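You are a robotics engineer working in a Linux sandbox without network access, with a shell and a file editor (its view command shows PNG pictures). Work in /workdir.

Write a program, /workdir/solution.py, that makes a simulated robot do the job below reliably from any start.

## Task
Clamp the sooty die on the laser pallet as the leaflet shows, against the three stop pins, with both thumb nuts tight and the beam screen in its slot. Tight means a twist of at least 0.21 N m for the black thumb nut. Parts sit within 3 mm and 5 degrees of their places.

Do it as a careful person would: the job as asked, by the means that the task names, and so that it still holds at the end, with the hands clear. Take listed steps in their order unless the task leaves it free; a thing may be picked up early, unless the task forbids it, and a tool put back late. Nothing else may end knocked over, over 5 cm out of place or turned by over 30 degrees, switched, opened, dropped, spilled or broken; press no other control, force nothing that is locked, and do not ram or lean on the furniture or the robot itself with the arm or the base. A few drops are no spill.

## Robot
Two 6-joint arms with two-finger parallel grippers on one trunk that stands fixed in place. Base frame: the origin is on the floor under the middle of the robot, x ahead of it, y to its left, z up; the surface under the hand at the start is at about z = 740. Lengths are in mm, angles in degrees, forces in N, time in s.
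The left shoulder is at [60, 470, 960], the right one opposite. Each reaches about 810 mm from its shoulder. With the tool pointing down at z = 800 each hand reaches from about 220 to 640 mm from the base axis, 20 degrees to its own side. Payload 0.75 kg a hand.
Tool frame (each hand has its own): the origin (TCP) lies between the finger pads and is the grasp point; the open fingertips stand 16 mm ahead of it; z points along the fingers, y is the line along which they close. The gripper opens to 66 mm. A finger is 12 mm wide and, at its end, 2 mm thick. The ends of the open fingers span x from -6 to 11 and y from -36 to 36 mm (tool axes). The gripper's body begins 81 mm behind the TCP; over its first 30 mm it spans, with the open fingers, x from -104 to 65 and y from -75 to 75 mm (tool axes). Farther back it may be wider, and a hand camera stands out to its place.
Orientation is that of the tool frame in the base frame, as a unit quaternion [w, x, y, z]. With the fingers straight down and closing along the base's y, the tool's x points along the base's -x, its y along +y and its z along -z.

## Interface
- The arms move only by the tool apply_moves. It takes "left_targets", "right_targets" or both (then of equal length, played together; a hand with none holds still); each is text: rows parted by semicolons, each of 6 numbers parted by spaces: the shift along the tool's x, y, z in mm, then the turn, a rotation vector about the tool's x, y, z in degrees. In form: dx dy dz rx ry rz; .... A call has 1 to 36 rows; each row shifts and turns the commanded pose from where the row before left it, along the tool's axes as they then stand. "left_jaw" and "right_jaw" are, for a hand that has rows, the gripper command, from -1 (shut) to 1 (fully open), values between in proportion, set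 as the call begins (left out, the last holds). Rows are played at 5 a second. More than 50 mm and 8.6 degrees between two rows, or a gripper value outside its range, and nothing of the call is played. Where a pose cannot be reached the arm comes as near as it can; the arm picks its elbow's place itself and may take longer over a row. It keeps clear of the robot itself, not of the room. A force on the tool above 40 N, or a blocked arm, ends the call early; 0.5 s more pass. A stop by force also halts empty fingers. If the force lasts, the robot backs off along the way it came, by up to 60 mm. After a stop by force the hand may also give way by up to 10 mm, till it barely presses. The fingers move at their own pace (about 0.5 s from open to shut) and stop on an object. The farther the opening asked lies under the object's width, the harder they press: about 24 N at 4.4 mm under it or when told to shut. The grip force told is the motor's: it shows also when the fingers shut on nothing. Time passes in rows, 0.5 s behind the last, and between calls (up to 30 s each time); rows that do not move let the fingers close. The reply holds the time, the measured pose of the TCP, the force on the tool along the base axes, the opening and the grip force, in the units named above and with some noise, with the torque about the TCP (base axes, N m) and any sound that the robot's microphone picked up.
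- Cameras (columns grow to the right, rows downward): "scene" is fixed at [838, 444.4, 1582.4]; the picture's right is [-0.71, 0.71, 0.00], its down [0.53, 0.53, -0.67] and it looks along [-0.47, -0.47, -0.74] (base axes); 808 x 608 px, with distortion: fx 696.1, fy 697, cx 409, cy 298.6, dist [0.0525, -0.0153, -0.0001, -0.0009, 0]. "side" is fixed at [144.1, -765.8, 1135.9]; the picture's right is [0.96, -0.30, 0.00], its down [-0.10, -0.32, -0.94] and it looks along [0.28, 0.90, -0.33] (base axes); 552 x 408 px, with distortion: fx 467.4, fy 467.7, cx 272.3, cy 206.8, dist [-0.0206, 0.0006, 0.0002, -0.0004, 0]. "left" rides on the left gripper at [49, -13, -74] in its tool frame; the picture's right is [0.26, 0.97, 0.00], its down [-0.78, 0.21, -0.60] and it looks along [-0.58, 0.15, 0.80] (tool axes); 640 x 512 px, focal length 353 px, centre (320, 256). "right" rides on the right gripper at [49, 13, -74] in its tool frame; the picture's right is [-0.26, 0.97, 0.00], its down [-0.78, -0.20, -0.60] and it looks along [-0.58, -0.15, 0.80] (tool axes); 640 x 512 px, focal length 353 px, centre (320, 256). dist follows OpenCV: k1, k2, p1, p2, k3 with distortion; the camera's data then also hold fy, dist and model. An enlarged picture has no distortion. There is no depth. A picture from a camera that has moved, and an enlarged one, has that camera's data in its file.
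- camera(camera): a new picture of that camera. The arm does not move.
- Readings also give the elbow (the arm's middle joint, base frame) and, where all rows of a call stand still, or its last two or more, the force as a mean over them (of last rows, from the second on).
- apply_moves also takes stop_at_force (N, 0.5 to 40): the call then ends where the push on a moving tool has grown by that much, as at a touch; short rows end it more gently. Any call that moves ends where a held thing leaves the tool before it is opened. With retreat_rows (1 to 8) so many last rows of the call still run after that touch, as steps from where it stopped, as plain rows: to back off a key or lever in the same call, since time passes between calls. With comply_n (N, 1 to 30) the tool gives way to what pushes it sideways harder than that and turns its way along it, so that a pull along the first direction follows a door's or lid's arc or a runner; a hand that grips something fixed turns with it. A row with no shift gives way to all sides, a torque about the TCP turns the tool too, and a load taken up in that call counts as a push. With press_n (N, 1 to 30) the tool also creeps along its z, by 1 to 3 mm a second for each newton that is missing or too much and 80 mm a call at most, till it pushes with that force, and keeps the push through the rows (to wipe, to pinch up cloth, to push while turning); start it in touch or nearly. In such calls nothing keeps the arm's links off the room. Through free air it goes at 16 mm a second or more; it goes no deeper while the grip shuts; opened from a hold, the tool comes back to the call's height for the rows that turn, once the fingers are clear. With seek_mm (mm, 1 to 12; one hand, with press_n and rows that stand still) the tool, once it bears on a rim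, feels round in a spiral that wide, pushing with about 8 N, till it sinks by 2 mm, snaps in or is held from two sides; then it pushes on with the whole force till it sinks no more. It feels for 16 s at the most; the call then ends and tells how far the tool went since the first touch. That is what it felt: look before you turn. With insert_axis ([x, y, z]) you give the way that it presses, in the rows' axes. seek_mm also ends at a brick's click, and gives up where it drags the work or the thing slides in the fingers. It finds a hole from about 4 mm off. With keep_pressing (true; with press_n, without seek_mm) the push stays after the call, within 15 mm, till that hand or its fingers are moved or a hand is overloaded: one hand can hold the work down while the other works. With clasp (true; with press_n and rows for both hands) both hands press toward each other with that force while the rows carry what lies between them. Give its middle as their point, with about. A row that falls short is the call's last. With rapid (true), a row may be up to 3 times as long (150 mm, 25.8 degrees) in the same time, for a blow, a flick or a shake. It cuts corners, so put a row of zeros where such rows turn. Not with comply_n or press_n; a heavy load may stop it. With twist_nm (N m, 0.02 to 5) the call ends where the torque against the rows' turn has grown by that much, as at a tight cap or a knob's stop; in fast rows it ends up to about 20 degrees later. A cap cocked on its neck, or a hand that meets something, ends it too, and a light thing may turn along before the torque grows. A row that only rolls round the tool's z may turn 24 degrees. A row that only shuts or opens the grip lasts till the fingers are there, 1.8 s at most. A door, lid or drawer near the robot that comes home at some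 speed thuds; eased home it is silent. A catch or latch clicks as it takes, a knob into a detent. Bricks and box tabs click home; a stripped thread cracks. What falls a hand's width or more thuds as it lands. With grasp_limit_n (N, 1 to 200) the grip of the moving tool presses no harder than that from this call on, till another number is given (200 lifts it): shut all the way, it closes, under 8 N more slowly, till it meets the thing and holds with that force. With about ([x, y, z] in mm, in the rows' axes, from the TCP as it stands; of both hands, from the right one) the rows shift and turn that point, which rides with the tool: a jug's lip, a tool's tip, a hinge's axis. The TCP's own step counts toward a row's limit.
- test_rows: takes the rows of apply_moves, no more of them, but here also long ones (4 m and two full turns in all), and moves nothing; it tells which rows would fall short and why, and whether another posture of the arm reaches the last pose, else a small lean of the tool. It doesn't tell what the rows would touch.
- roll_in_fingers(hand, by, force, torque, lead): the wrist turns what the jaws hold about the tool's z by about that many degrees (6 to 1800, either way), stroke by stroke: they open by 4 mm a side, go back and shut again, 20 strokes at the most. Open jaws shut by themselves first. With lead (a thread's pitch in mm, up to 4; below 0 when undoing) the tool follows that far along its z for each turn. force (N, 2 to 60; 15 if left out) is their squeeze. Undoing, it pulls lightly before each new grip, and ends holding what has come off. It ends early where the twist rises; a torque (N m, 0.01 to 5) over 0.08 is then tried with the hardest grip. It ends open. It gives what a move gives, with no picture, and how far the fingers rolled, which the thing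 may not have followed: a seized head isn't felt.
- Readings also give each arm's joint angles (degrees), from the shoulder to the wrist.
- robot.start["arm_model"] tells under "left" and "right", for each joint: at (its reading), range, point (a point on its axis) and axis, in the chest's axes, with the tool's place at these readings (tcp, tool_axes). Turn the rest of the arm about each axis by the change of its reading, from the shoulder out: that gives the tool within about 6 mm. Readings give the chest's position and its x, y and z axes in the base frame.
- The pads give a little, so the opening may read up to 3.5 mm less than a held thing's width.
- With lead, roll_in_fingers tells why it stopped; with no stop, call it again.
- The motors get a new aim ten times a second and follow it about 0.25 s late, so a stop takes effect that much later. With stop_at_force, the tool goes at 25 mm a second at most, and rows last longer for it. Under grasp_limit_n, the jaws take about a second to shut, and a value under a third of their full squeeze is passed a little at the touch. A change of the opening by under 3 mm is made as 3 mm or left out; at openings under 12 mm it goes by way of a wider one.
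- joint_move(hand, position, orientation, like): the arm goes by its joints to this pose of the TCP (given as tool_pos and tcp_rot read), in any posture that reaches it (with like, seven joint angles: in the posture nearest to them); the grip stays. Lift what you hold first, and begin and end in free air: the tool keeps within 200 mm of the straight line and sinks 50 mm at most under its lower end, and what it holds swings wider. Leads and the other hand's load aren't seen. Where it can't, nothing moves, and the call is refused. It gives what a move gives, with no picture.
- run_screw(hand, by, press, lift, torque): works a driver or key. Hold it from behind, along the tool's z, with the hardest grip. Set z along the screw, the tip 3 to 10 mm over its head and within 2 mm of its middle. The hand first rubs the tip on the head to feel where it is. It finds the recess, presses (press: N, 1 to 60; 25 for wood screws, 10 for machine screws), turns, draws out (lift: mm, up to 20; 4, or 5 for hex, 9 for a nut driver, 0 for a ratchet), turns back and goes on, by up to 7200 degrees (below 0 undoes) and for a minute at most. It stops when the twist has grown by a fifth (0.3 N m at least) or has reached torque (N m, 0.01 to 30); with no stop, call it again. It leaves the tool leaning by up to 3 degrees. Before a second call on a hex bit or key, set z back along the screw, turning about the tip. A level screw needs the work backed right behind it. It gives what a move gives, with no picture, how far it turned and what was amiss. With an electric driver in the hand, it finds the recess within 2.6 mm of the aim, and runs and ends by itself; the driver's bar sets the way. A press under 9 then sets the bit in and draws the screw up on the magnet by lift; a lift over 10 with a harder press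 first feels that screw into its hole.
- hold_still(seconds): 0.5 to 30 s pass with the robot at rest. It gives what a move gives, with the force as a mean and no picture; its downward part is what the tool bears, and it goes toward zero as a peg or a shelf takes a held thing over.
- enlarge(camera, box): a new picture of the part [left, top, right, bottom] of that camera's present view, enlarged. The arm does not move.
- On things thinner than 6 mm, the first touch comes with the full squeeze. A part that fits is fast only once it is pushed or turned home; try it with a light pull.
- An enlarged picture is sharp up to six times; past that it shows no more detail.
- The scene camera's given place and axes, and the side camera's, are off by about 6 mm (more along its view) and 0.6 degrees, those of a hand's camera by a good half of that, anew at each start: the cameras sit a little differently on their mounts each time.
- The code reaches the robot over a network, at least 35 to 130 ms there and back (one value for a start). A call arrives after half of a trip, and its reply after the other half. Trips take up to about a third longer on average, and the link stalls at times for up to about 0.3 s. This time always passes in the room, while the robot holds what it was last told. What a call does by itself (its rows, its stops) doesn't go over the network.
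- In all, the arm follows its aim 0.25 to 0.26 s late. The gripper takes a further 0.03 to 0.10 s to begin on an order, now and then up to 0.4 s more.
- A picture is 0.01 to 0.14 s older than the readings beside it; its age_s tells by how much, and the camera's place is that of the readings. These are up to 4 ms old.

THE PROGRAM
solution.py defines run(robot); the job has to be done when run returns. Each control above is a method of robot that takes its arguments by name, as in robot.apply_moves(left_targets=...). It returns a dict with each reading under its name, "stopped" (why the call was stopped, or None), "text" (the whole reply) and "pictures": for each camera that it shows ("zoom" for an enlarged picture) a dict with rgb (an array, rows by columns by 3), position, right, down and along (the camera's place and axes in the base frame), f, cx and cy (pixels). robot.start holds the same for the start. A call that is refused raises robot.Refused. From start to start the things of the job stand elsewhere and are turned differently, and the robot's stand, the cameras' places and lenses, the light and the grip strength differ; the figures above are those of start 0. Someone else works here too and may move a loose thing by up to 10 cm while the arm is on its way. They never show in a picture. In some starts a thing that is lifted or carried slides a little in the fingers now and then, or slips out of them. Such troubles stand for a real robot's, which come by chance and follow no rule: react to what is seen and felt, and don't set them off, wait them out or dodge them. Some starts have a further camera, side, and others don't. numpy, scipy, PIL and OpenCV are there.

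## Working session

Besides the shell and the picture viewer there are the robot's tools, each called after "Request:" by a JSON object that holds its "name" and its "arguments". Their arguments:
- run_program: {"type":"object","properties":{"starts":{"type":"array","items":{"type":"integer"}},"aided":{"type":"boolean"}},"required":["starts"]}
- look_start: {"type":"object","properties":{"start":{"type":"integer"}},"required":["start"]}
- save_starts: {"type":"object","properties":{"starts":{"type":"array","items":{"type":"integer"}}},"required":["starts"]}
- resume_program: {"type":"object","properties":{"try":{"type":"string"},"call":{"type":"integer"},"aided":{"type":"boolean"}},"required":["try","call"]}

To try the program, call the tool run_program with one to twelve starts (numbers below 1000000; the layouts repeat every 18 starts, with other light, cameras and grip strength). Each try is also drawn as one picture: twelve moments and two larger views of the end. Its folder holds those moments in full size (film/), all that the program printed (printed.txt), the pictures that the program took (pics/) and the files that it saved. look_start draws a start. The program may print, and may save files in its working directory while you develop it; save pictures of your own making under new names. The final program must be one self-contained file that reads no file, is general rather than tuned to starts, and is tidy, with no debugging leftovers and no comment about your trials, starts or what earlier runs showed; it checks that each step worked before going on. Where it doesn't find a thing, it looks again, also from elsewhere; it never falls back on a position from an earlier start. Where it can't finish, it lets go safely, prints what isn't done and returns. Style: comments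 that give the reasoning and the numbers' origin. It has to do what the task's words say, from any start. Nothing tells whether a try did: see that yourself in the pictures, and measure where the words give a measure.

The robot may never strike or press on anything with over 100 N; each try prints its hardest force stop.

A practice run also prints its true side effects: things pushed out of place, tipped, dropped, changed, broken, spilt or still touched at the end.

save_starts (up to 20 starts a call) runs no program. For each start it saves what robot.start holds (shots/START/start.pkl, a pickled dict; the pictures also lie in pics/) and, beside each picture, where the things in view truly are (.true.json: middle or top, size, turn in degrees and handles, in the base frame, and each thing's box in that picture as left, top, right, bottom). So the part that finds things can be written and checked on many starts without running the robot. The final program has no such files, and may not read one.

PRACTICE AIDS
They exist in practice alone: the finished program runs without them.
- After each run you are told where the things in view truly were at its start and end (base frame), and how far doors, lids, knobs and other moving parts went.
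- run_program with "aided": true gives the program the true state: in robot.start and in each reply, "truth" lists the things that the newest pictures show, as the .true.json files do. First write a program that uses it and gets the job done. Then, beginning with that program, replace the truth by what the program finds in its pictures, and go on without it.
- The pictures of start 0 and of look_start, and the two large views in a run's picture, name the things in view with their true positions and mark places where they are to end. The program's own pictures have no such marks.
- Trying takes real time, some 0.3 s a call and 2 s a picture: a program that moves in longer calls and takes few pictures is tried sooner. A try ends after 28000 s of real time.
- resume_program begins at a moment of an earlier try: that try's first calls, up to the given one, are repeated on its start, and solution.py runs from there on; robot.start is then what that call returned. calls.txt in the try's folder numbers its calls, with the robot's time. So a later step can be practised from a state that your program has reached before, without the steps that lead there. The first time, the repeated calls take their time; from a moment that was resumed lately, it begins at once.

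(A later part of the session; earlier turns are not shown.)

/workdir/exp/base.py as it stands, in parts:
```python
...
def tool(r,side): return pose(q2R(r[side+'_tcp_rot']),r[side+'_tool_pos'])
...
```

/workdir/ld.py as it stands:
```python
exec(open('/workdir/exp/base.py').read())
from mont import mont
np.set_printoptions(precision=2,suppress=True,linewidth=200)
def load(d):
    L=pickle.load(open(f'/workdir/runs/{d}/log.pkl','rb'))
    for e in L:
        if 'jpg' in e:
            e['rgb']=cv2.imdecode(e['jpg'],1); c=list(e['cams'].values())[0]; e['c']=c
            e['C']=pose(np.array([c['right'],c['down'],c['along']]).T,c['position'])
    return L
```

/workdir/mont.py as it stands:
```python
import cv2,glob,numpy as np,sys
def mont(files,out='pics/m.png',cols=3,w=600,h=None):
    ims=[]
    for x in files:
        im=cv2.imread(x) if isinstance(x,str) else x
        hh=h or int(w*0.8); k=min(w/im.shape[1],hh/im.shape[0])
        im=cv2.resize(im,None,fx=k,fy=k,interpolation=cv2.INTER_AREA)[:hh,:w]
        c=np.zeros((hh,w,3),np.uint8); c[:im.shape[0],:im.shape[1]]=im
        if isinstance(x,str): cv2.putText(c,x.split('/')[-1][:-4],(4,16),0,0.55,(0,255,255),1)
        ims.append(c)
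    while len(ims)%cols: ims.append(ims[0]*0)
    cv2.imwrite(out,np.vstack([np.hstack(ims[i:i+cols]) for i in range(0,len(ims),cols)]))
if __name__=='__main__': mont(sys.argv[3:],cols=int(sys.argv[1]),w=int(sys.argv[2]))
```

View /workdir/pics/m.png

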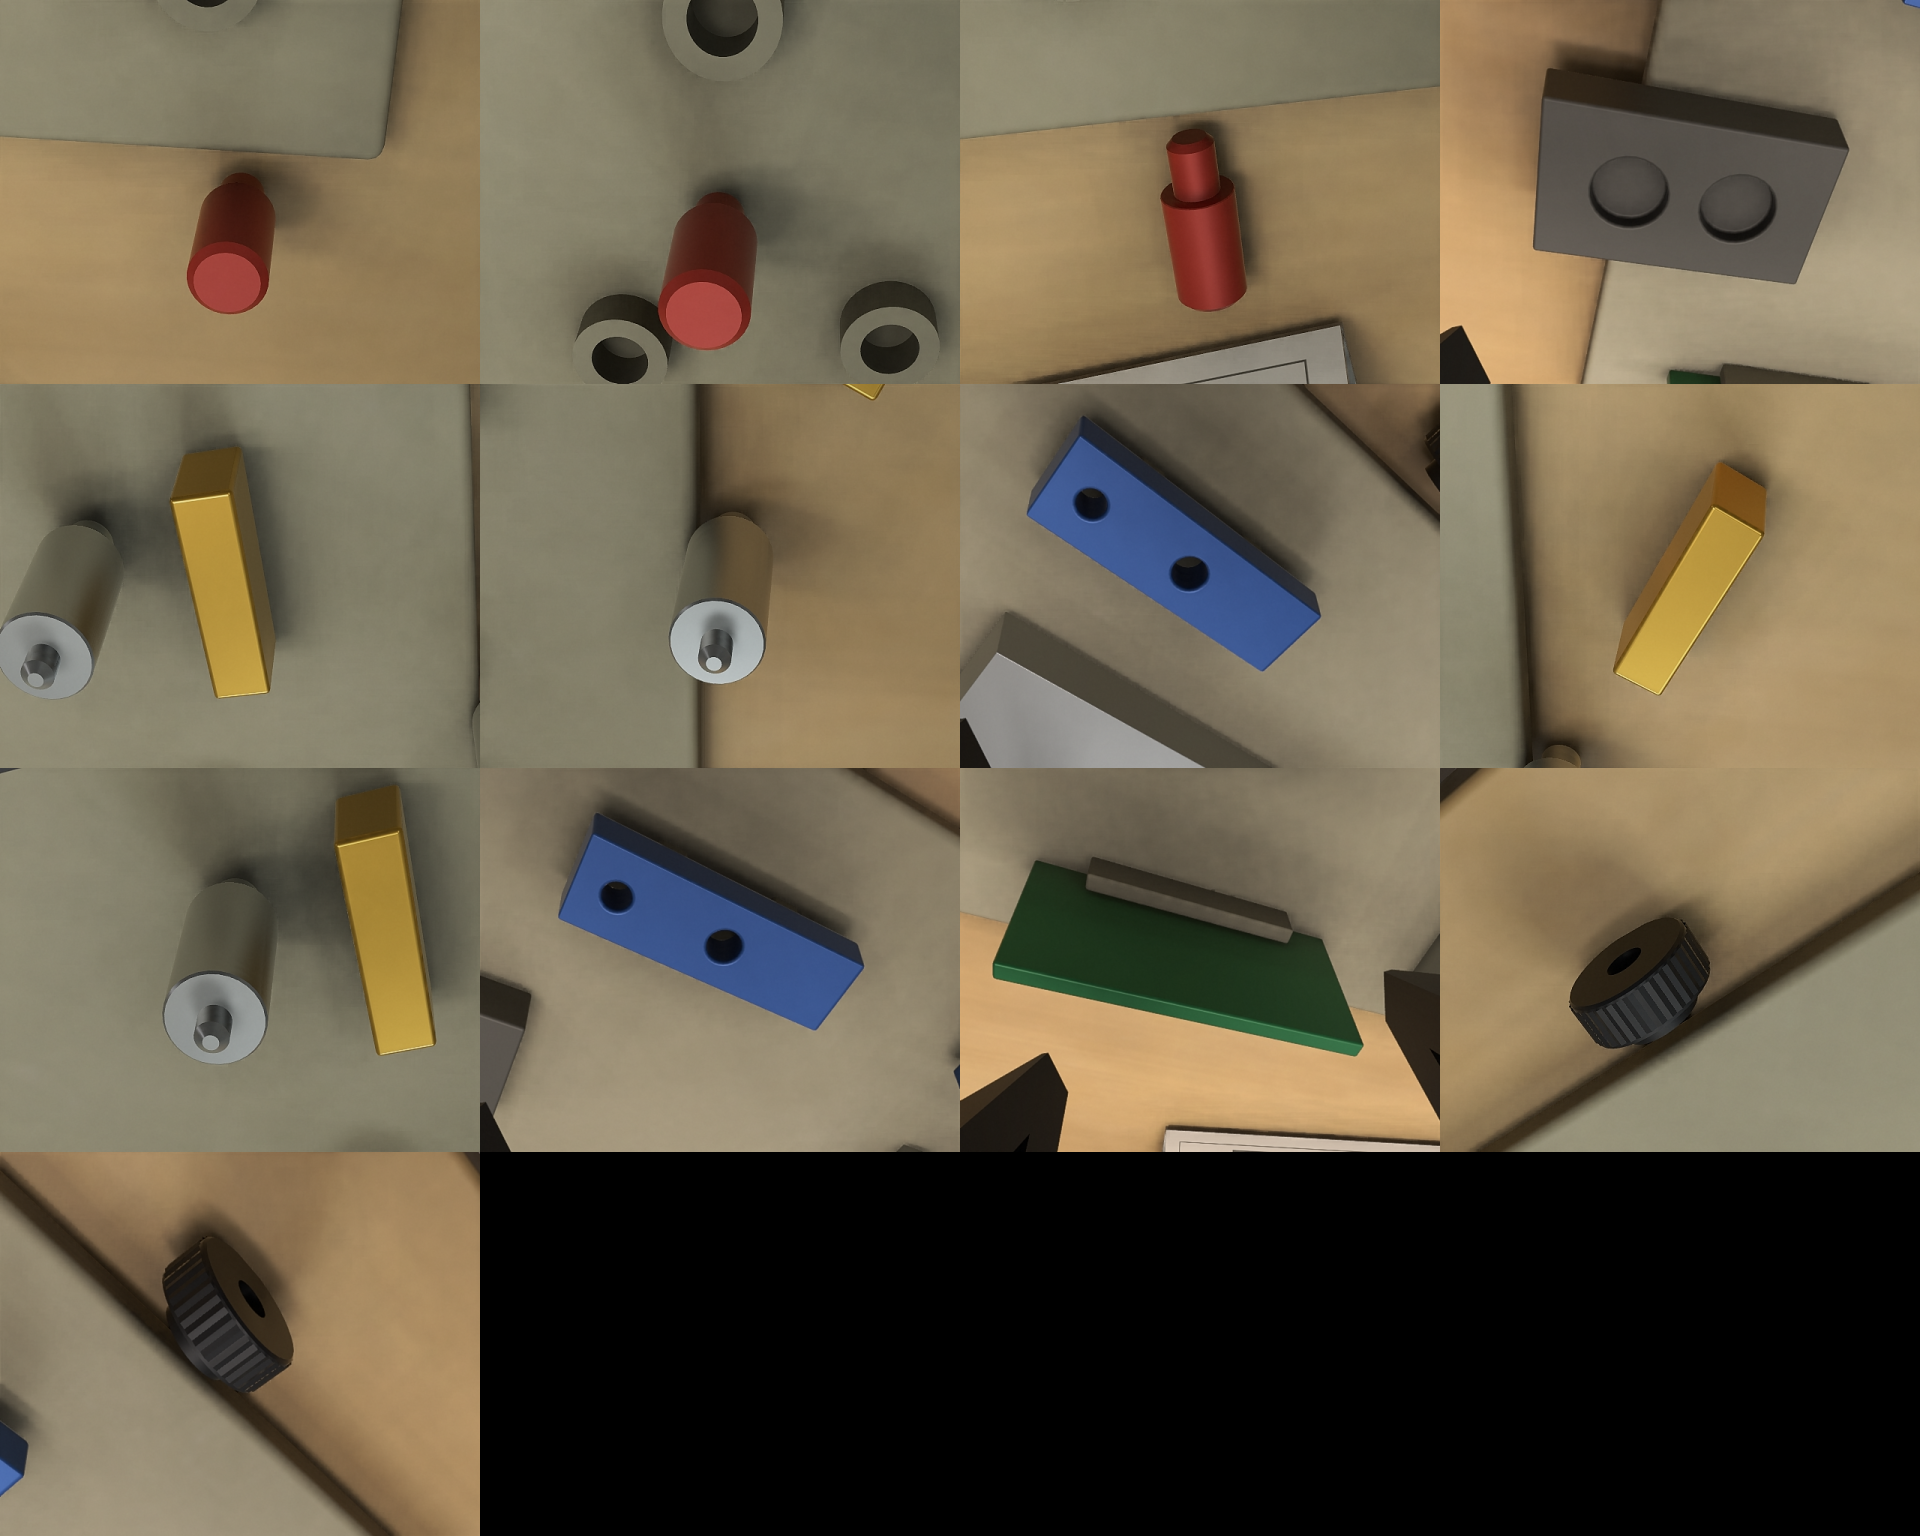

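View /workdir/pics/m2.png

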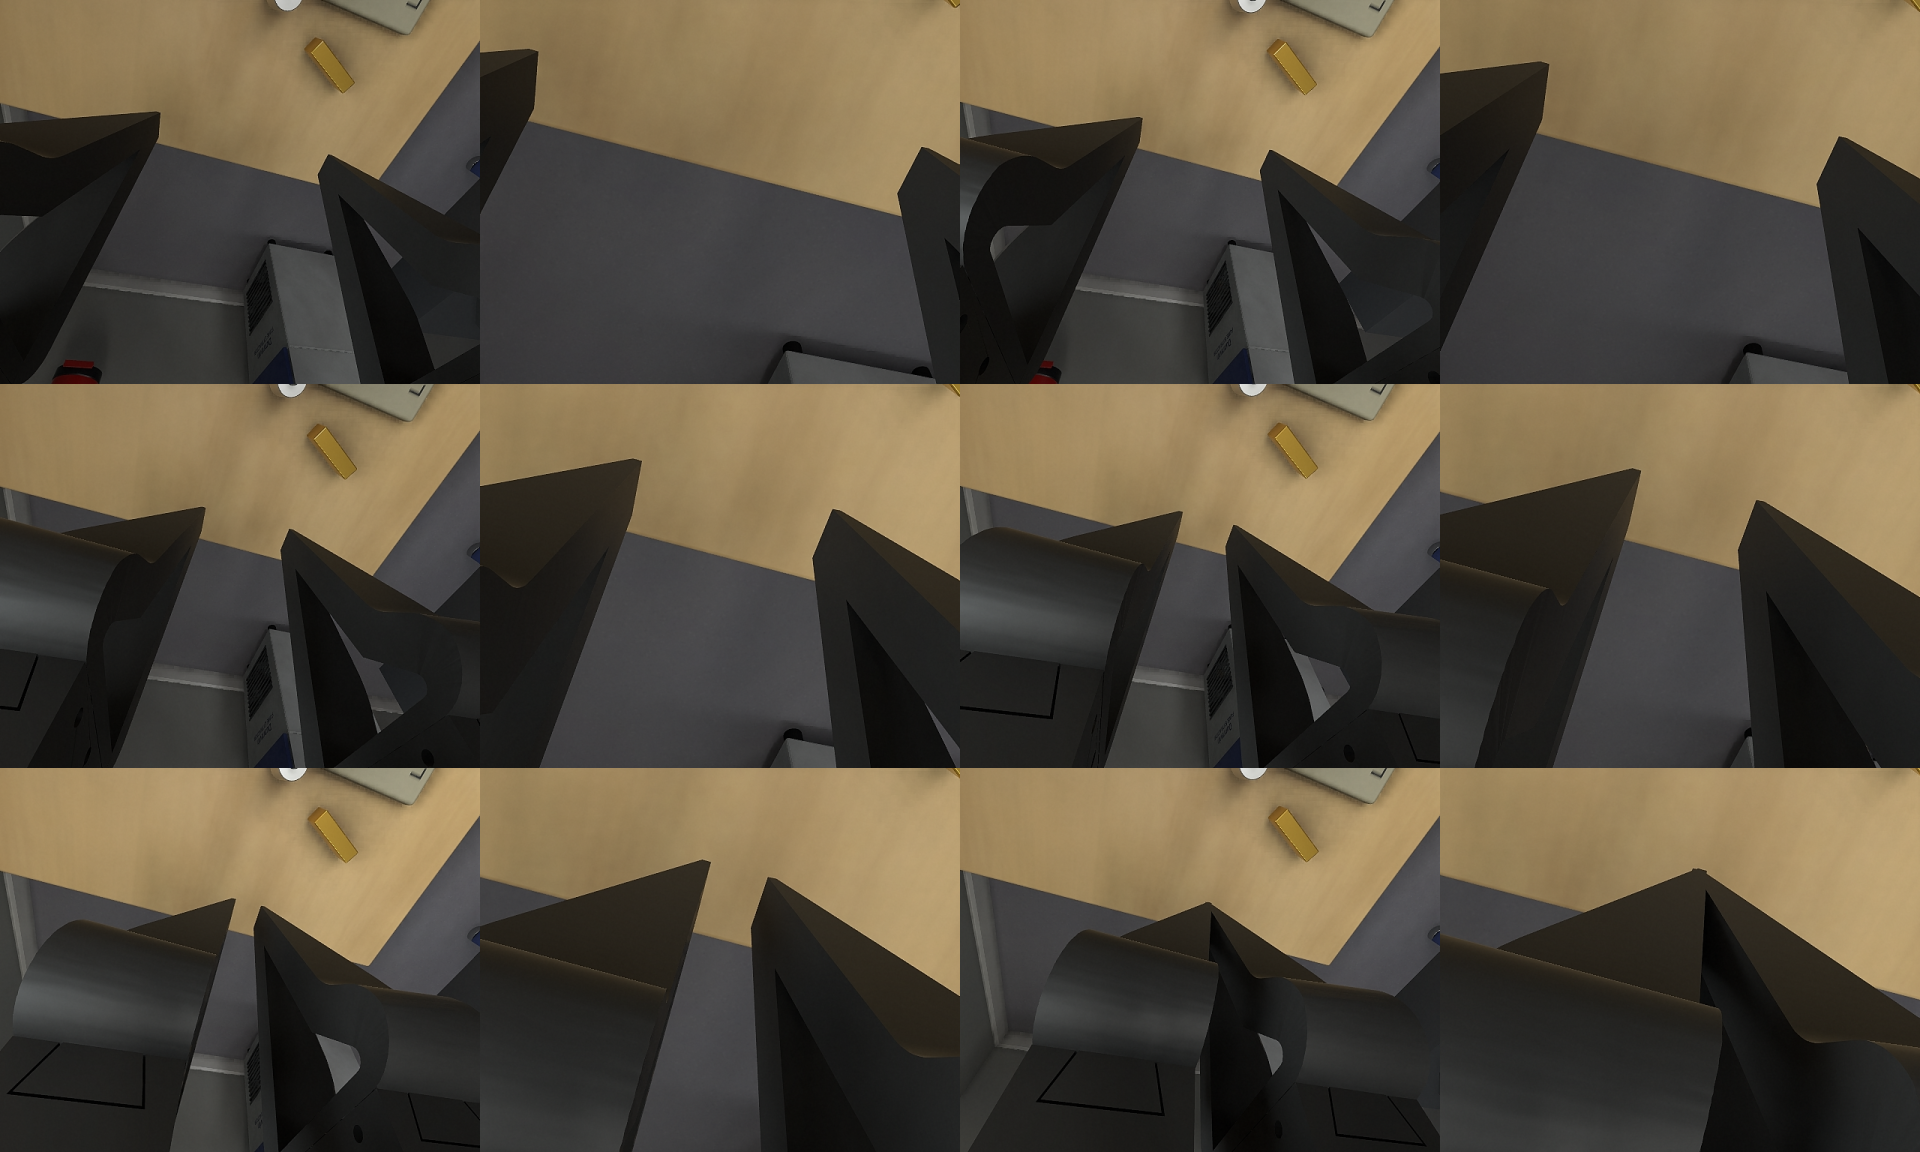

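```bash
mkdir -p /workdir/src && cd /workdir && cat > src/10_geom.py <<'EOF'
# ---------------------------------------------------------------------------
# Poses. Lengths are in mm, angles in degrees; a pose is a 4 x 4 matrix.
# ---------------------------------------------------------------------------

DEG = np.pi / 180
UP = np.array([0.0, 0.0, 1.0])


def rot_x(a):
    c, s = np.cos(a * DEG), np.sin(a * DEG)
    return np.array([[1, 0, 0], [0, c, -s], [0, s, c]])


def rot_y(a):
    c, s = np.cos(a * DEG), np.sin(a * DEG)
    return np.array([[c, 0, s], [0, 1, 0], [-s, 0, c]])


def rot_z(a):
    c, s = np.cos(a * DEG), np.sin(a * DEG)
    return np.array([[c, -s, 0], [s, c, 0], [0, 0, 1]])


def rot_vec(v):
    return cv2.Rodrigues(np.asarray(v, float) * DEG)[0]


def vec_rot(R):
    return Rotation.from_matrix(R).as_rotvec() / DEG


def pose(R=None, p=(0, 0, 0)):
    T = np.eye(4)
    if R is not None:
        T[:3, :3] = R
    T[:3, 3] = p
    return T


def shift(x=0.0, y=0.0, z=0.0):
    return pose(None, (x, y, z))


def inv(T):
    return pose(T[:3, :3].T, -T[:3, :3].T @ T[:3, 3])


def apply(T, points):
    return np.asarray(points, float) @ T[:3, :3].T + T[:3, 3]


def step_between(A, B):
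    """The shift and the rotation vector, in A's axes, that lead from A to B."""
    d = inv(A) @ B
    return np.r_[d[:3, 3], vec_rot(d[:3, :3])]


def stepped(A, step):
    return A @ pose(rot_vec(step[3:]), step[:3])


def turned_about(R, point):
    return pose(R, point - R @ point)


def norm(v):
    return np.linalg.norm(v, axis=-1)


def unit(v):
    return np.asarray(v, float) / np.maximum(norm(v), 1e-9)[..., None]


def angle_between(a, b):
    return np.arccos(np.clip(unit(a) @ unit(b), -1, 1)) / DEG


def heading(v):
    return np.arctan2(v[1], v[0]) / DEG


def wrap(a, period=360):
    return (a + period / 2) % period - period / 2


def shortest_turn(a, b):
    """The least rotation that takes the direction a to the direction b."""
    axis = np.cross(a, b)
    if norm(axis) < 1e-8:
        axis = np.cross(a, (0.6, 0.48, 0.64))
    return rot_vec(unit(axis) * angle_between(a, b))


# ---------------------------------------------------------------------------
# Shapes: convex solids, which hide things and can be hit, and the edges that
# a camera can see on them.
# ---------------------------------------------------------------------------

class Solid:
    """A convex body, kept as the planes n.x <= d and a ball round it."""

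    def __init__(self, corners):
        corners = np.asarray(corners, float)
        planes = np.unique(ConvexHull(corners).equations.round(5), axis=0)
        self.n, self.d = planes[:, :3], -planes[:, 3]
        self.corners = corners
        self.middle = (corners.min(0) + corners.max(0)) / 2
        self.radius = norm(corners - self.middle).max()

    def distance(self, points):
        """Signed distance; near corners it errs on the small, safe side."""
        return (points @ self.n.T - self.d).max(-1)

    def hides(self, points, eye, grow):
        ray = eye - points
        to_middle = self.middle - points
        along = np.clip((to_middle * ray).sum(1) / (ray * ray).sum(1), 0, 1)
        near = norm(to_middle - along[:, None] * ray) < self.radius + 2 * max(grow, 0)
        hidden = np.zeros(len(points), bool)
        if near.any():
            room = self.d + grow - points[near] @ self.n.T
            rate = ray[near] @ self.n.T
            rate[np.abs(rate) < 1e-9] = 1e-9
            t = room / rate
            enter = np.where(rate < 0, t, 0).max(1)
            leave = np.where(rate > 0, t, 1).min(1)
            hidden[near] = np.maximum(enter, 0) < np.minimum(leave, 1)
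        return hidden


def box_corners(low, high):
    return np.array(list(itertools.product(*zip(low, high))), float)


class Shape:
    def __init__(self, pitch=1.0):
        self.pitch = pitch      # spacing of the edge points
        self.solids = []
        self.walls = []         # round walls, whose outline depends on the view
        self.edges = np.zeros((0, 4, 3))   # point, tangent, normals of both faces

    def _add(self, *columns):
        self.edges = np.vstack([self.edges, np.stack(np.broadcast_arrays(*columns), 1)])

    def line(self, a, b, face_a=UP, face_b=UP):
        a, b = np.array(a, float), np.array(b, float)
        n = max(int(norm(b - a) / self.pitch), 2)
        u = np.linspace(0, 1, n + 2)[1:-1, None]
        self._add(a + u * (b - a), unit(b - a), np.array(face_a, float), np.array(face_b, float))
        return self

    def circle(self, centre, radius, face_a=(0, 1), face_b=(0, 1)):
        """The faces' normals are given as (outward, upward)."""
        a = np.linspace(0, 2 * np.pi, max(int(7 * radius / min(self.pitch, 1)), 16), endpoint=False)
        out = np.c_[np.cos(a), np.sin(a), 0 * a]
        self._add(centre + radius * out, np.cross(UP, out),
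                  face_a[0] * out + face_a[1] * UP, face_b[0] * out + face_b[1] * UP)
        return self

    def rectangle(self, low, high, z):
        c = [(low[0], low[1], z), (high[0], low[1], z), (high[0], high[1], z), (low[0], high[1], z)]
        for i in range(4):
            self.line(c[i - 1], c[i])
        return self

    def block(self, low, high):
        self.solids.append(Solid(box_corners(low, high)))
        return self

    def box(self, low, high, rounding=0.0):
        """A box and its twelve edges. A rounded edge is seen 0.3 of its radius inside."""
        ends, axes = np.array([low, high], float), np.eye(3)
        for k in range(3):
            i, j = (k + 1) % 3, (k + 2) % 3
            for u, v in itertools.product((0, 1), repeat=2):
                a, b = ends.copy()
                a[i] = b[i] = ends[u, i] - (2 * u - 1) * 0.3 * rounding
                a[j] = b[j] = ends[v, j] - (2 * v - 1) * 0.3 * rounding
                self.line(a, b, axes[i] * (2 * u - 1), axes[j] * (2 * v - 1))
        return self.block(ends[0] + 0.3 * rounding, ends[1] - 0.3 * rounding)

    def lathe(self, profile, at=(0, 0, 0)):
        """A convex body of revolution; profile is its (radius, z) from the foot up."""
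        profile, at = np.array(profile, float), np.array(at, float)
        slope = unit(np.diff(profile, axis=0))
        faces = [(0, -1)] + [(dz, -dr) for dr, dz in slope] + [(0, 1)]
        for k, (r, z) in enumerate(profile):
            self.circle(at + z * UP, r, faces[k], faces[k + 1])
        for (r0, z0), (r1, z1) in zip(profile, profile[1:]):
            if r0 == r1:
                self.walls.append((at, r0, z0, z1))
        a = np.linspace(0, 2 * np.pi, 16, endpoint=False)
        self.solids.append(Solid(np.vstack([at + np.c_[r * np.cos(a), r * np.sin(a), 0 * a + z]
                                            for r, z in profile])))
        return self

    def hides(self, points, eye, grow):
        hidden = np.zeros(len(points), bool)
        for solid in self.solids:
            hidden |= solid.hides(points, eye, grow)
        return hidden

    def distance(self, points):
        return np.min([solid.distance(points) for solid in self.solids], axis=0)

    def outline(self, eye):
        """The edge points that are seen from eye, and their tangents, in the shape's frame."""
        sight = unit(eye - self.edges[:, 0])
        facing = np.maximum((sight * self.edges[:, 2]).sum(1), (sight * self.edges[:, 3]).sum(1))
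        points, tangents = [self.edges[facing > 0.05, 0]], [self.edges[facing > 0.05, 1]]
        for at, r, z0, z1 in self.walls:
            off = (eye - at)[:2]
            if norm(off) > 1.5 * r:
                z = np.linspace(z0, z1, int((z1 - z0) / min(self.pitch, 1)) + 3)[1:-1]
                for side in (-1, 1):
                    a = np.arctan2(off[1], off[0]) + side * np.arccos(r / norm(off))
                    points.append(at + np.c_[0 * z + r * np.cos(a), 0 * z + r * np.sin(a), z])
                    tangents.append(np.tile(UP, (len(z), 1)))
        points, tangents = np.vstack(points), np.vstack(tangents)
        seen = ~self.hides(points, eye, -0.12)
        return points[seen], tangents[seen]
EOF
cat > src/20_view.py <<'EOF'
# ---------------------------------------------------------------------------
# Pictures, and the fit of a shape's edges to them.
# ---------------------------------------------------------------------------

class View:
    """A picture without distortion, the camera's pose, and the fingers in front of it."""

    def __init__(self, picture, camera=None):
        rgb = np.asarray(picture["rgb"], np.uint8)
        self.f, self.centre = float(picture["f"]), np.array([picture["cx"], picture["cy"]], float)
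        if picture.get("dist") is not None:
            K = np.array([[self.f, 0, self.centre[0]], [0, self.f, self.centre[1]], [0, 0, 1]])
            lens = K.copy()
            lens[1, 1] = picture.get("fy", self.f)
            rgb = cv2.undistort(rgb, lens, np.asarray(picture["dist"], float), None, K)
        self.rgb = rgb
        self.size = np.array(rgb.shape[1::-1])
        self.smooth = cv2.GaussianBlur(rgb.astype(np.float32), (0, 0), 0.7)
        axes = np.array([picture["right"], picture["down"], picture["along"]], float).T
        self.stated = pose(Rotation.from_matrix(axes).as_matrix(), picture["position"])
        self.camera = self.stated if camera is None else camera
        self.fingers = []       # (shape, pose in the camera's frame)
        self._slopes = {}

    def project(self, points):
        p = apply(inv(self.camera), points)
        return p[..., :2] / np.maximum(p[..., 2:], 1e-3) * self.f + self.centre - PIXEL_MIDDLE

    def rays(self, pixels):
        p = (np.asarray(pixels, float) + PIXEL_MIDDLE - self.centre) / self.f
        return np.concatenate([p, np.ones(p.shape[:-1] + (1,))], -1) @ self.camera[:3, :3].T

    def on_level(self, pixels, z):
        rays, eye = self.rays(pixels), self.camera[:3, 3]
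        return eye + rays * ((z - eye[2]) / np.minimum(rays[..., 2:], -1e-3))

    def inside(self, pixels, margin=2):
        return ((pixels >= margin) & (pixels < self.size - 1 - margin)).all(-1)

    def sees(self, points, others=(), grow=1.0):
        """Which points are in the picture, hidden neither by the fingers nor by the others."""
        points = np.atleast_2d(points)
        seen = self.inside(self.project(points), 3)
        covers = [(s, self.camera @ T, 1.0) for s, T in self.fingers] + [(s, T, grow) for s, T in others]
        for shape, T, extra in covers:
            if seen.any():
                back = inv(T)
                seen[seen] = ~shape.hides(apply(back, points[seen]), apply(back, self.camera[:3, 3]), extra)
        return seen

    def slopes(self, blur):
        """The structure tensor (xx, xy, yy) of the colours, scaled to a step's height."""
        if blur not in self._slopes:
            soft = cv2.GaussianBlur(self.smooth, (0, 0), blur)
            gx, gy = (cv2.Sobel(soft, cv2.CV_32F, i, 1 - i) * (blur * 2.5 / 8) for i in (1, 0))
            self._slopes[blur] = np.dstack([(gx * gx).mean(2), (gx * gy).mean(2), (gy * gy).mean(2)])
        return self._slopes[blur]

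    def colours(self, pixels):
        pixels = np.asarray(pixels, np.float32)
        flat = pixels.reshape(len(pixels), -1, 2)
        found = cv2.remap(self.smooth, flat, None, cv2.INTER_LINEAR, borderMode=cv2.BORDER_REPLICATE)
        return found.reshape(pixels.shape[:-1] + (3,))


PIXEL_MIDDLE = 0.5      # cx and cy count from the picture's corner, arrays from a pixel's middle
FAINT_EDGE = 2.0        # grey levels a pixel; the cameras' grain stays under it


def visible_edges(view, shape, T, others=(), spacing=3.0):
    """Edge points of the shape at T, about spacing pixels apart, and their normals in the picture."""
    points, tangents = shape.outline(apply(inv(T), view.camera[:3, 3]))
    points, tangents = apply(T, points), tangents @ T[:3, :3].T
    pixels = view.project(points)
    along = view.project(points + 0.05 * tangents) - pixels
    stretch = norm(along) / 0.05 * min(shape.pitch, 1.5)
    keep = np.diff(np.floor(np.r_[0, np.cumsum(np.minimum(stretch / spacing, 1))])) > 0
    if keep.any():
        keep[keep] = view.sees(points[keep], others)
    return points[keep], unit(along[keep])[:, ::-1] * (1, -1)


def pixel_jacobian(view, points, pivot):
    """Pixels per mm and per degree of a small motion about the pivot pose, along its axes."""
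    p = apply(inv(view.camera), points)
    lens = np.zeros((len(p), 2, 3))
    lens[:, 0, 0] = lens[:, 1, 1] = view.f / p[:, 2]
    lens[:, :, 2] = -view.f * p[:, :2] / p[:, 2:] ** 2
    axes = pivot[:3, :3].T
    motion = np.concatenate([np.broadcast_to(axes, (len(p), 3, 3)),
                             np.cross(axes, (points - pivot[:3, 3])[:, None]) * DEG], 1)
    return lens @ view.camera[:3, :3].T @ motion.transpose(0, 2, 1)


def edge_peaks(view, pixels, normals, reach):
    """Along each normal: the offsets of the colour steps found there, and their steepness."""
    s = np.arange(-reach - 2, reach + 3, dtype=float)
    tangents = normals[:, ::-1] * (-1, 1)
    grid = (pixels[:, None, None] + s[None, :, None, None] * normals[:, None, None]
            + np.array([-1.3, 0, 1.3])[None, None, :, None] * tangents[:, None, None])
    profile = view.colours(grid).mean(2)
    steep = norm(profile[:, 2:] - profile[:, :-2]) / (2 * np.sqrt(3))
    a, b, c = steep[:, :-2], steep[:, 1:-1], steep[:, 2:]
    peak = (b > a) & (b >= c) & (b > FAINT_EDGE)
    offsets = s[2:-2] + 0.5 * (a - c) / np.minimum(a - 2 * b + c, -1e-6)
    return np.where(peak, offsets, 1e3), np.where(peak, b, 0)


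class Fit:
    """The result of a fit: the pose, the share of edge points that lie on edges, their number."""

    def __init__(self, T, share=0.0, count=0, spread=None):
        self.pose, self.share, self.count = T, share, count
        self.spread = np.eye(6) * 1e4 if spread is None else spread


def fit_edges(views, shape, T, doubt, others=(), pivot=None, reaches=(8, 4, 2), anchor=None):
    """Move the shape from T until its edges lie on the pictures' edges.

    doubt is the standard deviation of the pose anchor (T if left out), along and about the
    axes of the pose pivot (the anchor itself if left out); it holds what the pictures leave open.
    """
    anchor = T if anchor is None else anchor
    pivot = anchor if pivot is None else pivot
    prior = np.diag(np.asarray(doubt, float) ** -2.0)
    to_anchor = inv(pivot) @ anchor
    result = Fit(T)
    for reach in reaches:
        frame = T @ inv(to_anchor)
        away = step_between(pivot, frame)
        rows, offsets, weights = [], [], []
        for view in views:
            points, normals = visible_edges(view, shape, T, others)
            if len(points):
                o, steep = edge_peaks(view, view.project(points), normals, int(reach) + 1)
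                rows.append(np.einsum("ni,nij->nj", normals, pixel_jacobian(view, points, frame)))
                offsets.append(o)
                weights.append(steep / (steep + 3 * FAINT_EDGE))
        if sum(map(len, rows)) < 8:
            return Fit(T)
        J, offsets, weights = np.vstack(rows), np.vstack(offsets), np.vstack(weights)
        x = np.zeros(6)
        for width in np.geomspace(reach * 0.7, max(reach * 0.25, 0.6), 7):
            # Each point is drawn to the steps near it, softly at first and then only to the nearest.
            miss = offsets - (J @ x)[:, None]
            pull = weights * np.exp(-0.5 * np.minimum((miss / width) ** 2, 60))
            total = pull.sum(1)
            aim = (pull * miss).sum(1) / np.maximum(total, 1e-9)
            # Neighbouring points err together: about eight of them count as one.
            w = total / (total + 0.15) / (8 * max(width, 0.5) ** 2)
            information = J.T @ (J * w[:, None]) + prior
            x += np.linalg.solve(information, J.T @ (w * aim) - prior @ (away + x))
        T = stepped(frame, x) @ to_anchor
        on_edge = np.abs(offsets - (J @ x)[:, None]).min(1) < 1.0
        result = Fit(T, on_edge.mean(), int(on_edge.sum()), np.linalg.inv(information))
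    return result


def edge_score(view, pixels, normals, blur):
    """How well each set of pixels (the last two axes) lies on edges across the normals: 0 to 1."""
    ij = np.rint(pixels).astype(int)
    inside = view.inside(ij, 0)
    s = view.slopes(blur)[np.clip(ij[..., 1], 0, view.size[1] - 1), np.clip(ij[..., 0], 0, view.size[0] - 1)]
    nx, ny = normals[..., 0], normals[..., 1]
    across = s[..., 0] * nx * nx + 2 * s[..., 1] * nx * ny + s[..., 2] * ny * ny
    total = s[..., 0] + s[..., 2]
    aligned = (across / (total + 1e-6)) ** 4
    return (inside * aligned * total / (total + 12.0 ** 2)).mean(-1)


def search_edges(view, shape, T, doubt, others=(), pivot=None, tries=4):
    """Poses within the doubt of T that match the picture best, by a narrowing random search."""
    pivot = T if pivot is None else pivot
    points, normals = visible_edges(view, shape, T, others, spacing=5.0)
    if len(points) < 8:
        return [T]
    pick = np.linspace(0, len(points) - 1, min(len(points), 200)).astype(int)
    points, normals = points[pick], normals[pick]
    local = apply(inv(pivot), points)
    doubt = np.asarray(doubt, float)
    J = pixel_jacobian(view, points, pivot) * doubt
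    gram = np.einsum("nij,nik->jk", J, J) / len(J)
    gains, modes = np.linalg.eigh(gram)
    gains = np.sqrt(np.maximum(gains, 1e-9))      # pixels moved by one deviation of each mode
    rng = np.random.default_rng(0)
    seeds, blur = np.zeros((1, 6)), float(np.clip(np.ceil(gains[-1] / 7), 1, 8))
    spread, number = np.ones(6) * 1.2, 4000
    while True:
        z = seeds[np.arange(number) % len(seeds)] + rng.normal(size=(number, 6)) * spread
        z[:len(seeds)] = seeds
        x = z @ modes.T * doubt
        turns = Rotation.from_rotvec(x[:, 3:] * DEG).as_matrix()
        moved = apply(pivot, local @ turns.transpose(0, 2, 1) + x[:, None, :3])
        score = edge_score(view, view.project(moved), normals, blur) - 0.004 * (z * z).sum(1)
        best = []
        for k in np.argsort(-score)[:400]:
            if all(norm((z[k] - z[j]) * gains) > 1.5 * blur for j in best):
                best.append(k)
                if len(best) == 12:
                    break
        seeds = z[best]
        if blur == 1 and number < 4000:
            return [stepped(pivot, x[k]) @ inv(pivot) @ T for k in best[:tries]]
        spread, number = np.minimum(1.2 * blur / gains, 0.7), 1800
        blur = max(float(np.floor(blur * 0.65)), 1.0)


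def locate(views, shape, T, doubt, others=(), pivot=None, tries=3):
    """Search round T in the first view, then fit in all of them; the best fit wins."""
    fits = [fit_edges(views, shape, start, doubt, others, pivot, (5, 3, 2), T)
            for start in [T] + search_edges(views[0], shape, T, doubt, others, pivot, tries)]
    return max(fits, key=lambda fit: fit.share * fit.count ** 0.5)
EOF
cat > src/00_head.py <<'EOF'
import itertools

import cv2
import numpy as np
from scipy.spatial import ConvexHull
from scipy.spatial.transform import Rotation

EOF
cat > dv.py <<'EOF'
exec(open('/workdir/ld.py').read())
for f in ('00_head','10_geom','20_view'): exec(open(f'/workdir/src/{f}.py').read())
def mkview(e):
    p=dict(e['c']); p['rgb']=e['rgb']; return View(p)
def draw(view,items,others=(),k=1,im=None):
    if im is None: im=cv2.resize(view.rgb[:,:,::-1],None,fx=k,fy=k,interpolation=cv2.INTER_CUBIC).copy()
    for sh,T in items:
        pts,n=visible_edges(view,sh,T,others)
        if not len(pts): continue
        px=view.project(pts); o,_=edge_peaks(view,px,n,3); good=np.abs(o).min(1)<1
        for u,g in zip(px,good): cv2.circle(im,tuple(np.rint((u+.5)*k-.5).astype(int).tolist()),1 if k>1 else 0,(0,255,0) if g else (255,0,255),-1)
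    return im
EOF
cat > t2.py <<'EOF'
exec(open('dv.py').read())
# fingertip corners from the zoomed pictures: dark-region corners nearest to the picture's top
for d in ('005_start11','005_start12','005_start7'):
    L=load(d)
    for e in L:
        if e.get('tag')=='fingerzoom':
            h=e['cam']; print(d,h,e['read'][h+'_gripper_width'],e['c']['f'],e['c']['cx'],e['c']['cy'],e['rgb'].shape, np.round(step_between(tool(e['read'],h),e['C']),2))
    break
L=load('005_start12')
E=[e for e in L if e.get('tag')=='grip']
mont([e['rgb'][:,:,::-1] for e in E],cols=3,w=600,h=460)
for e in E: print(e['c'])
EOF
python3 t2.py
```

```text
005_start11 left 66.0 806.6 320.0 310.9 (512, 640, 3) [ 48.27 -13.06 -73.13 -31.04 -24.06  72.35]
005_start11 left 50.2 806.6 320.0 310.9 (512, 640, 3) [ 48.05 -12.91 -73.16 -31.05 -24.01  72.41]
005_start11 left 33.0 806.6 320.0 310.9 (512, 640, 3) [ 48.13 -12.84 -73.33 -31.06 -23.99  72.29]
005_start11 left 20.1 806.6 320.0 310.9 (512, 640, 3) [ 48.12 -13.14 -73.56 -31.08 -23.98  72.36]
005_start11 left 9.9 806.6 320.0 310.9 (512, 640, 3) [ 48.23 -13.14 -73.52 -31.08 -24.01  72.41]
005_start11 left 0.0 806.6 320.0 310.9 (512, 640, 3) [ 48.02 -13.14 -73.76 -31.1  -23.99  72.42]
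005_start11 right 66.0 806.6 320.0 310.9 (512, 640, 3) [ 49.13  13.14 -74.07 -25.68 -33.35 100.81]
005_start11 right 50.2 806.6 320.0 310.9 (512, 640, 3) [ 49.09  12.53 -74.02 -25.8  -33.17 100.74]
005_start11 right 33.0 806.6 320.0 310.9 (512, 640, 3) [ 49.04  13.18 -74.37 -25.66 -33.22 100.84]
005_start11 right 20.1 806.6 320.0 310.9 (512, 640, 3) [ 49.25  12.97 -74.16 -25.79 -33.25 100.85]
005_start11 right 9.9 806.6 320.0 310.9 (512, 640, 3) [ 49.25  13.07 -74.07 -25.75 -33.28 100.84]
005_start11 right 0.0 806.6 320.0 310.9 (512, 640, 3) [ 49.06  12.98 -74.29 -25.69 -33.31 100.85]
{'position': array([ 183.4,  829. , 1093.1]), 'right': array([-0.95, -0.33,  0.  ]), 'down': array([-0.09,  0.26, -0.96]), 'along': array([ 0.31, -0.91, -0.27]), 'f': 866.7, 'cx': 202.7, 'cy': 312.9, 'age_s': 0.079}
{'position': array([ 183.4,  829. , 1093.1]), 'right': array([-0.95, -0.33,  0.  ]), 'down': array([-0.09,  0.26, -0.96]), 'along': array([ 0.31, -0.91, -0.27]), 'f': 866.7, 'cx': 202.7, 'cy': 312.9, 'age_s': 0.079}
{'position': array([ 183.4,  829. , 1093.1]), 'right': array([-0.95, -0.33,  0.  ]), 'down': array([-0.09,  0.26, -0.96]), 'along': array([ 0.31, -0.91, -0.27]), 'f': 866.7, 'cx': 202.7, 'cy': 312.9, 'age_s': 0.087}
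```

View /workdir/pics/m.png

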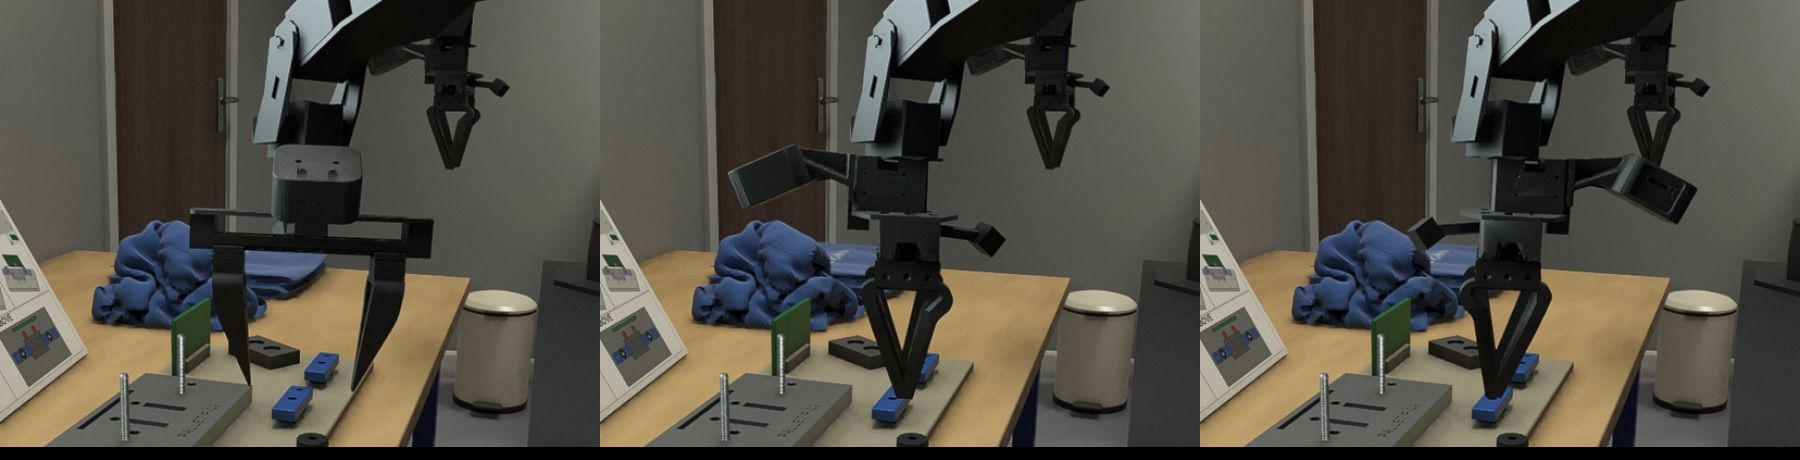

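```bash
cd /workdir; cat > t2.py <<'EOF'
exec(open('dv.py').read())
L=load('005_start12')
E=[e for e in L if e.get('tag')=='grip']
out=[]
for e,ax in zip(E[:2],(1,0)):
    v=mkview(e); T=tool(e['read'],'left'); k=4
    a,z=np.meshgrid(np.arange(-125,105,1/k),np.arange(-200,30,1/k))
    P=np.zeros(a.shape+(3,)); P[...,ax]=a; P[...,2]=z
    px=v.project(apply(T,P)).astype(np.float32)
    im=cv2.remap(v.rgb,px,None,cv2.INTER_CUBIC)[:,:,::-1]; im=(255*(im/255.)**.55).astype(np.uint8).copy()
    for g in range(-120,101,20): cv2.line(im,((g+125)*k,0),((g+125)*k,920),(0,255,255),1); cv2.putText(im,str(g),((g+125)*k,12),0,.45,(0,255,255))
    for g in range(-200,30,20): cv2.line(im,(0,(g+200)*k),(920,(g+200)*k),(0,255,255),1); cv2.putText(im,str(g),(0,(g+200)*k-2),0,.45,(0,255,255))
    out.append(im)
cv2.imwrite('pics/m.png',np.hstack(out))
EOF
python3 t2.py
```

```text
(no output)
```

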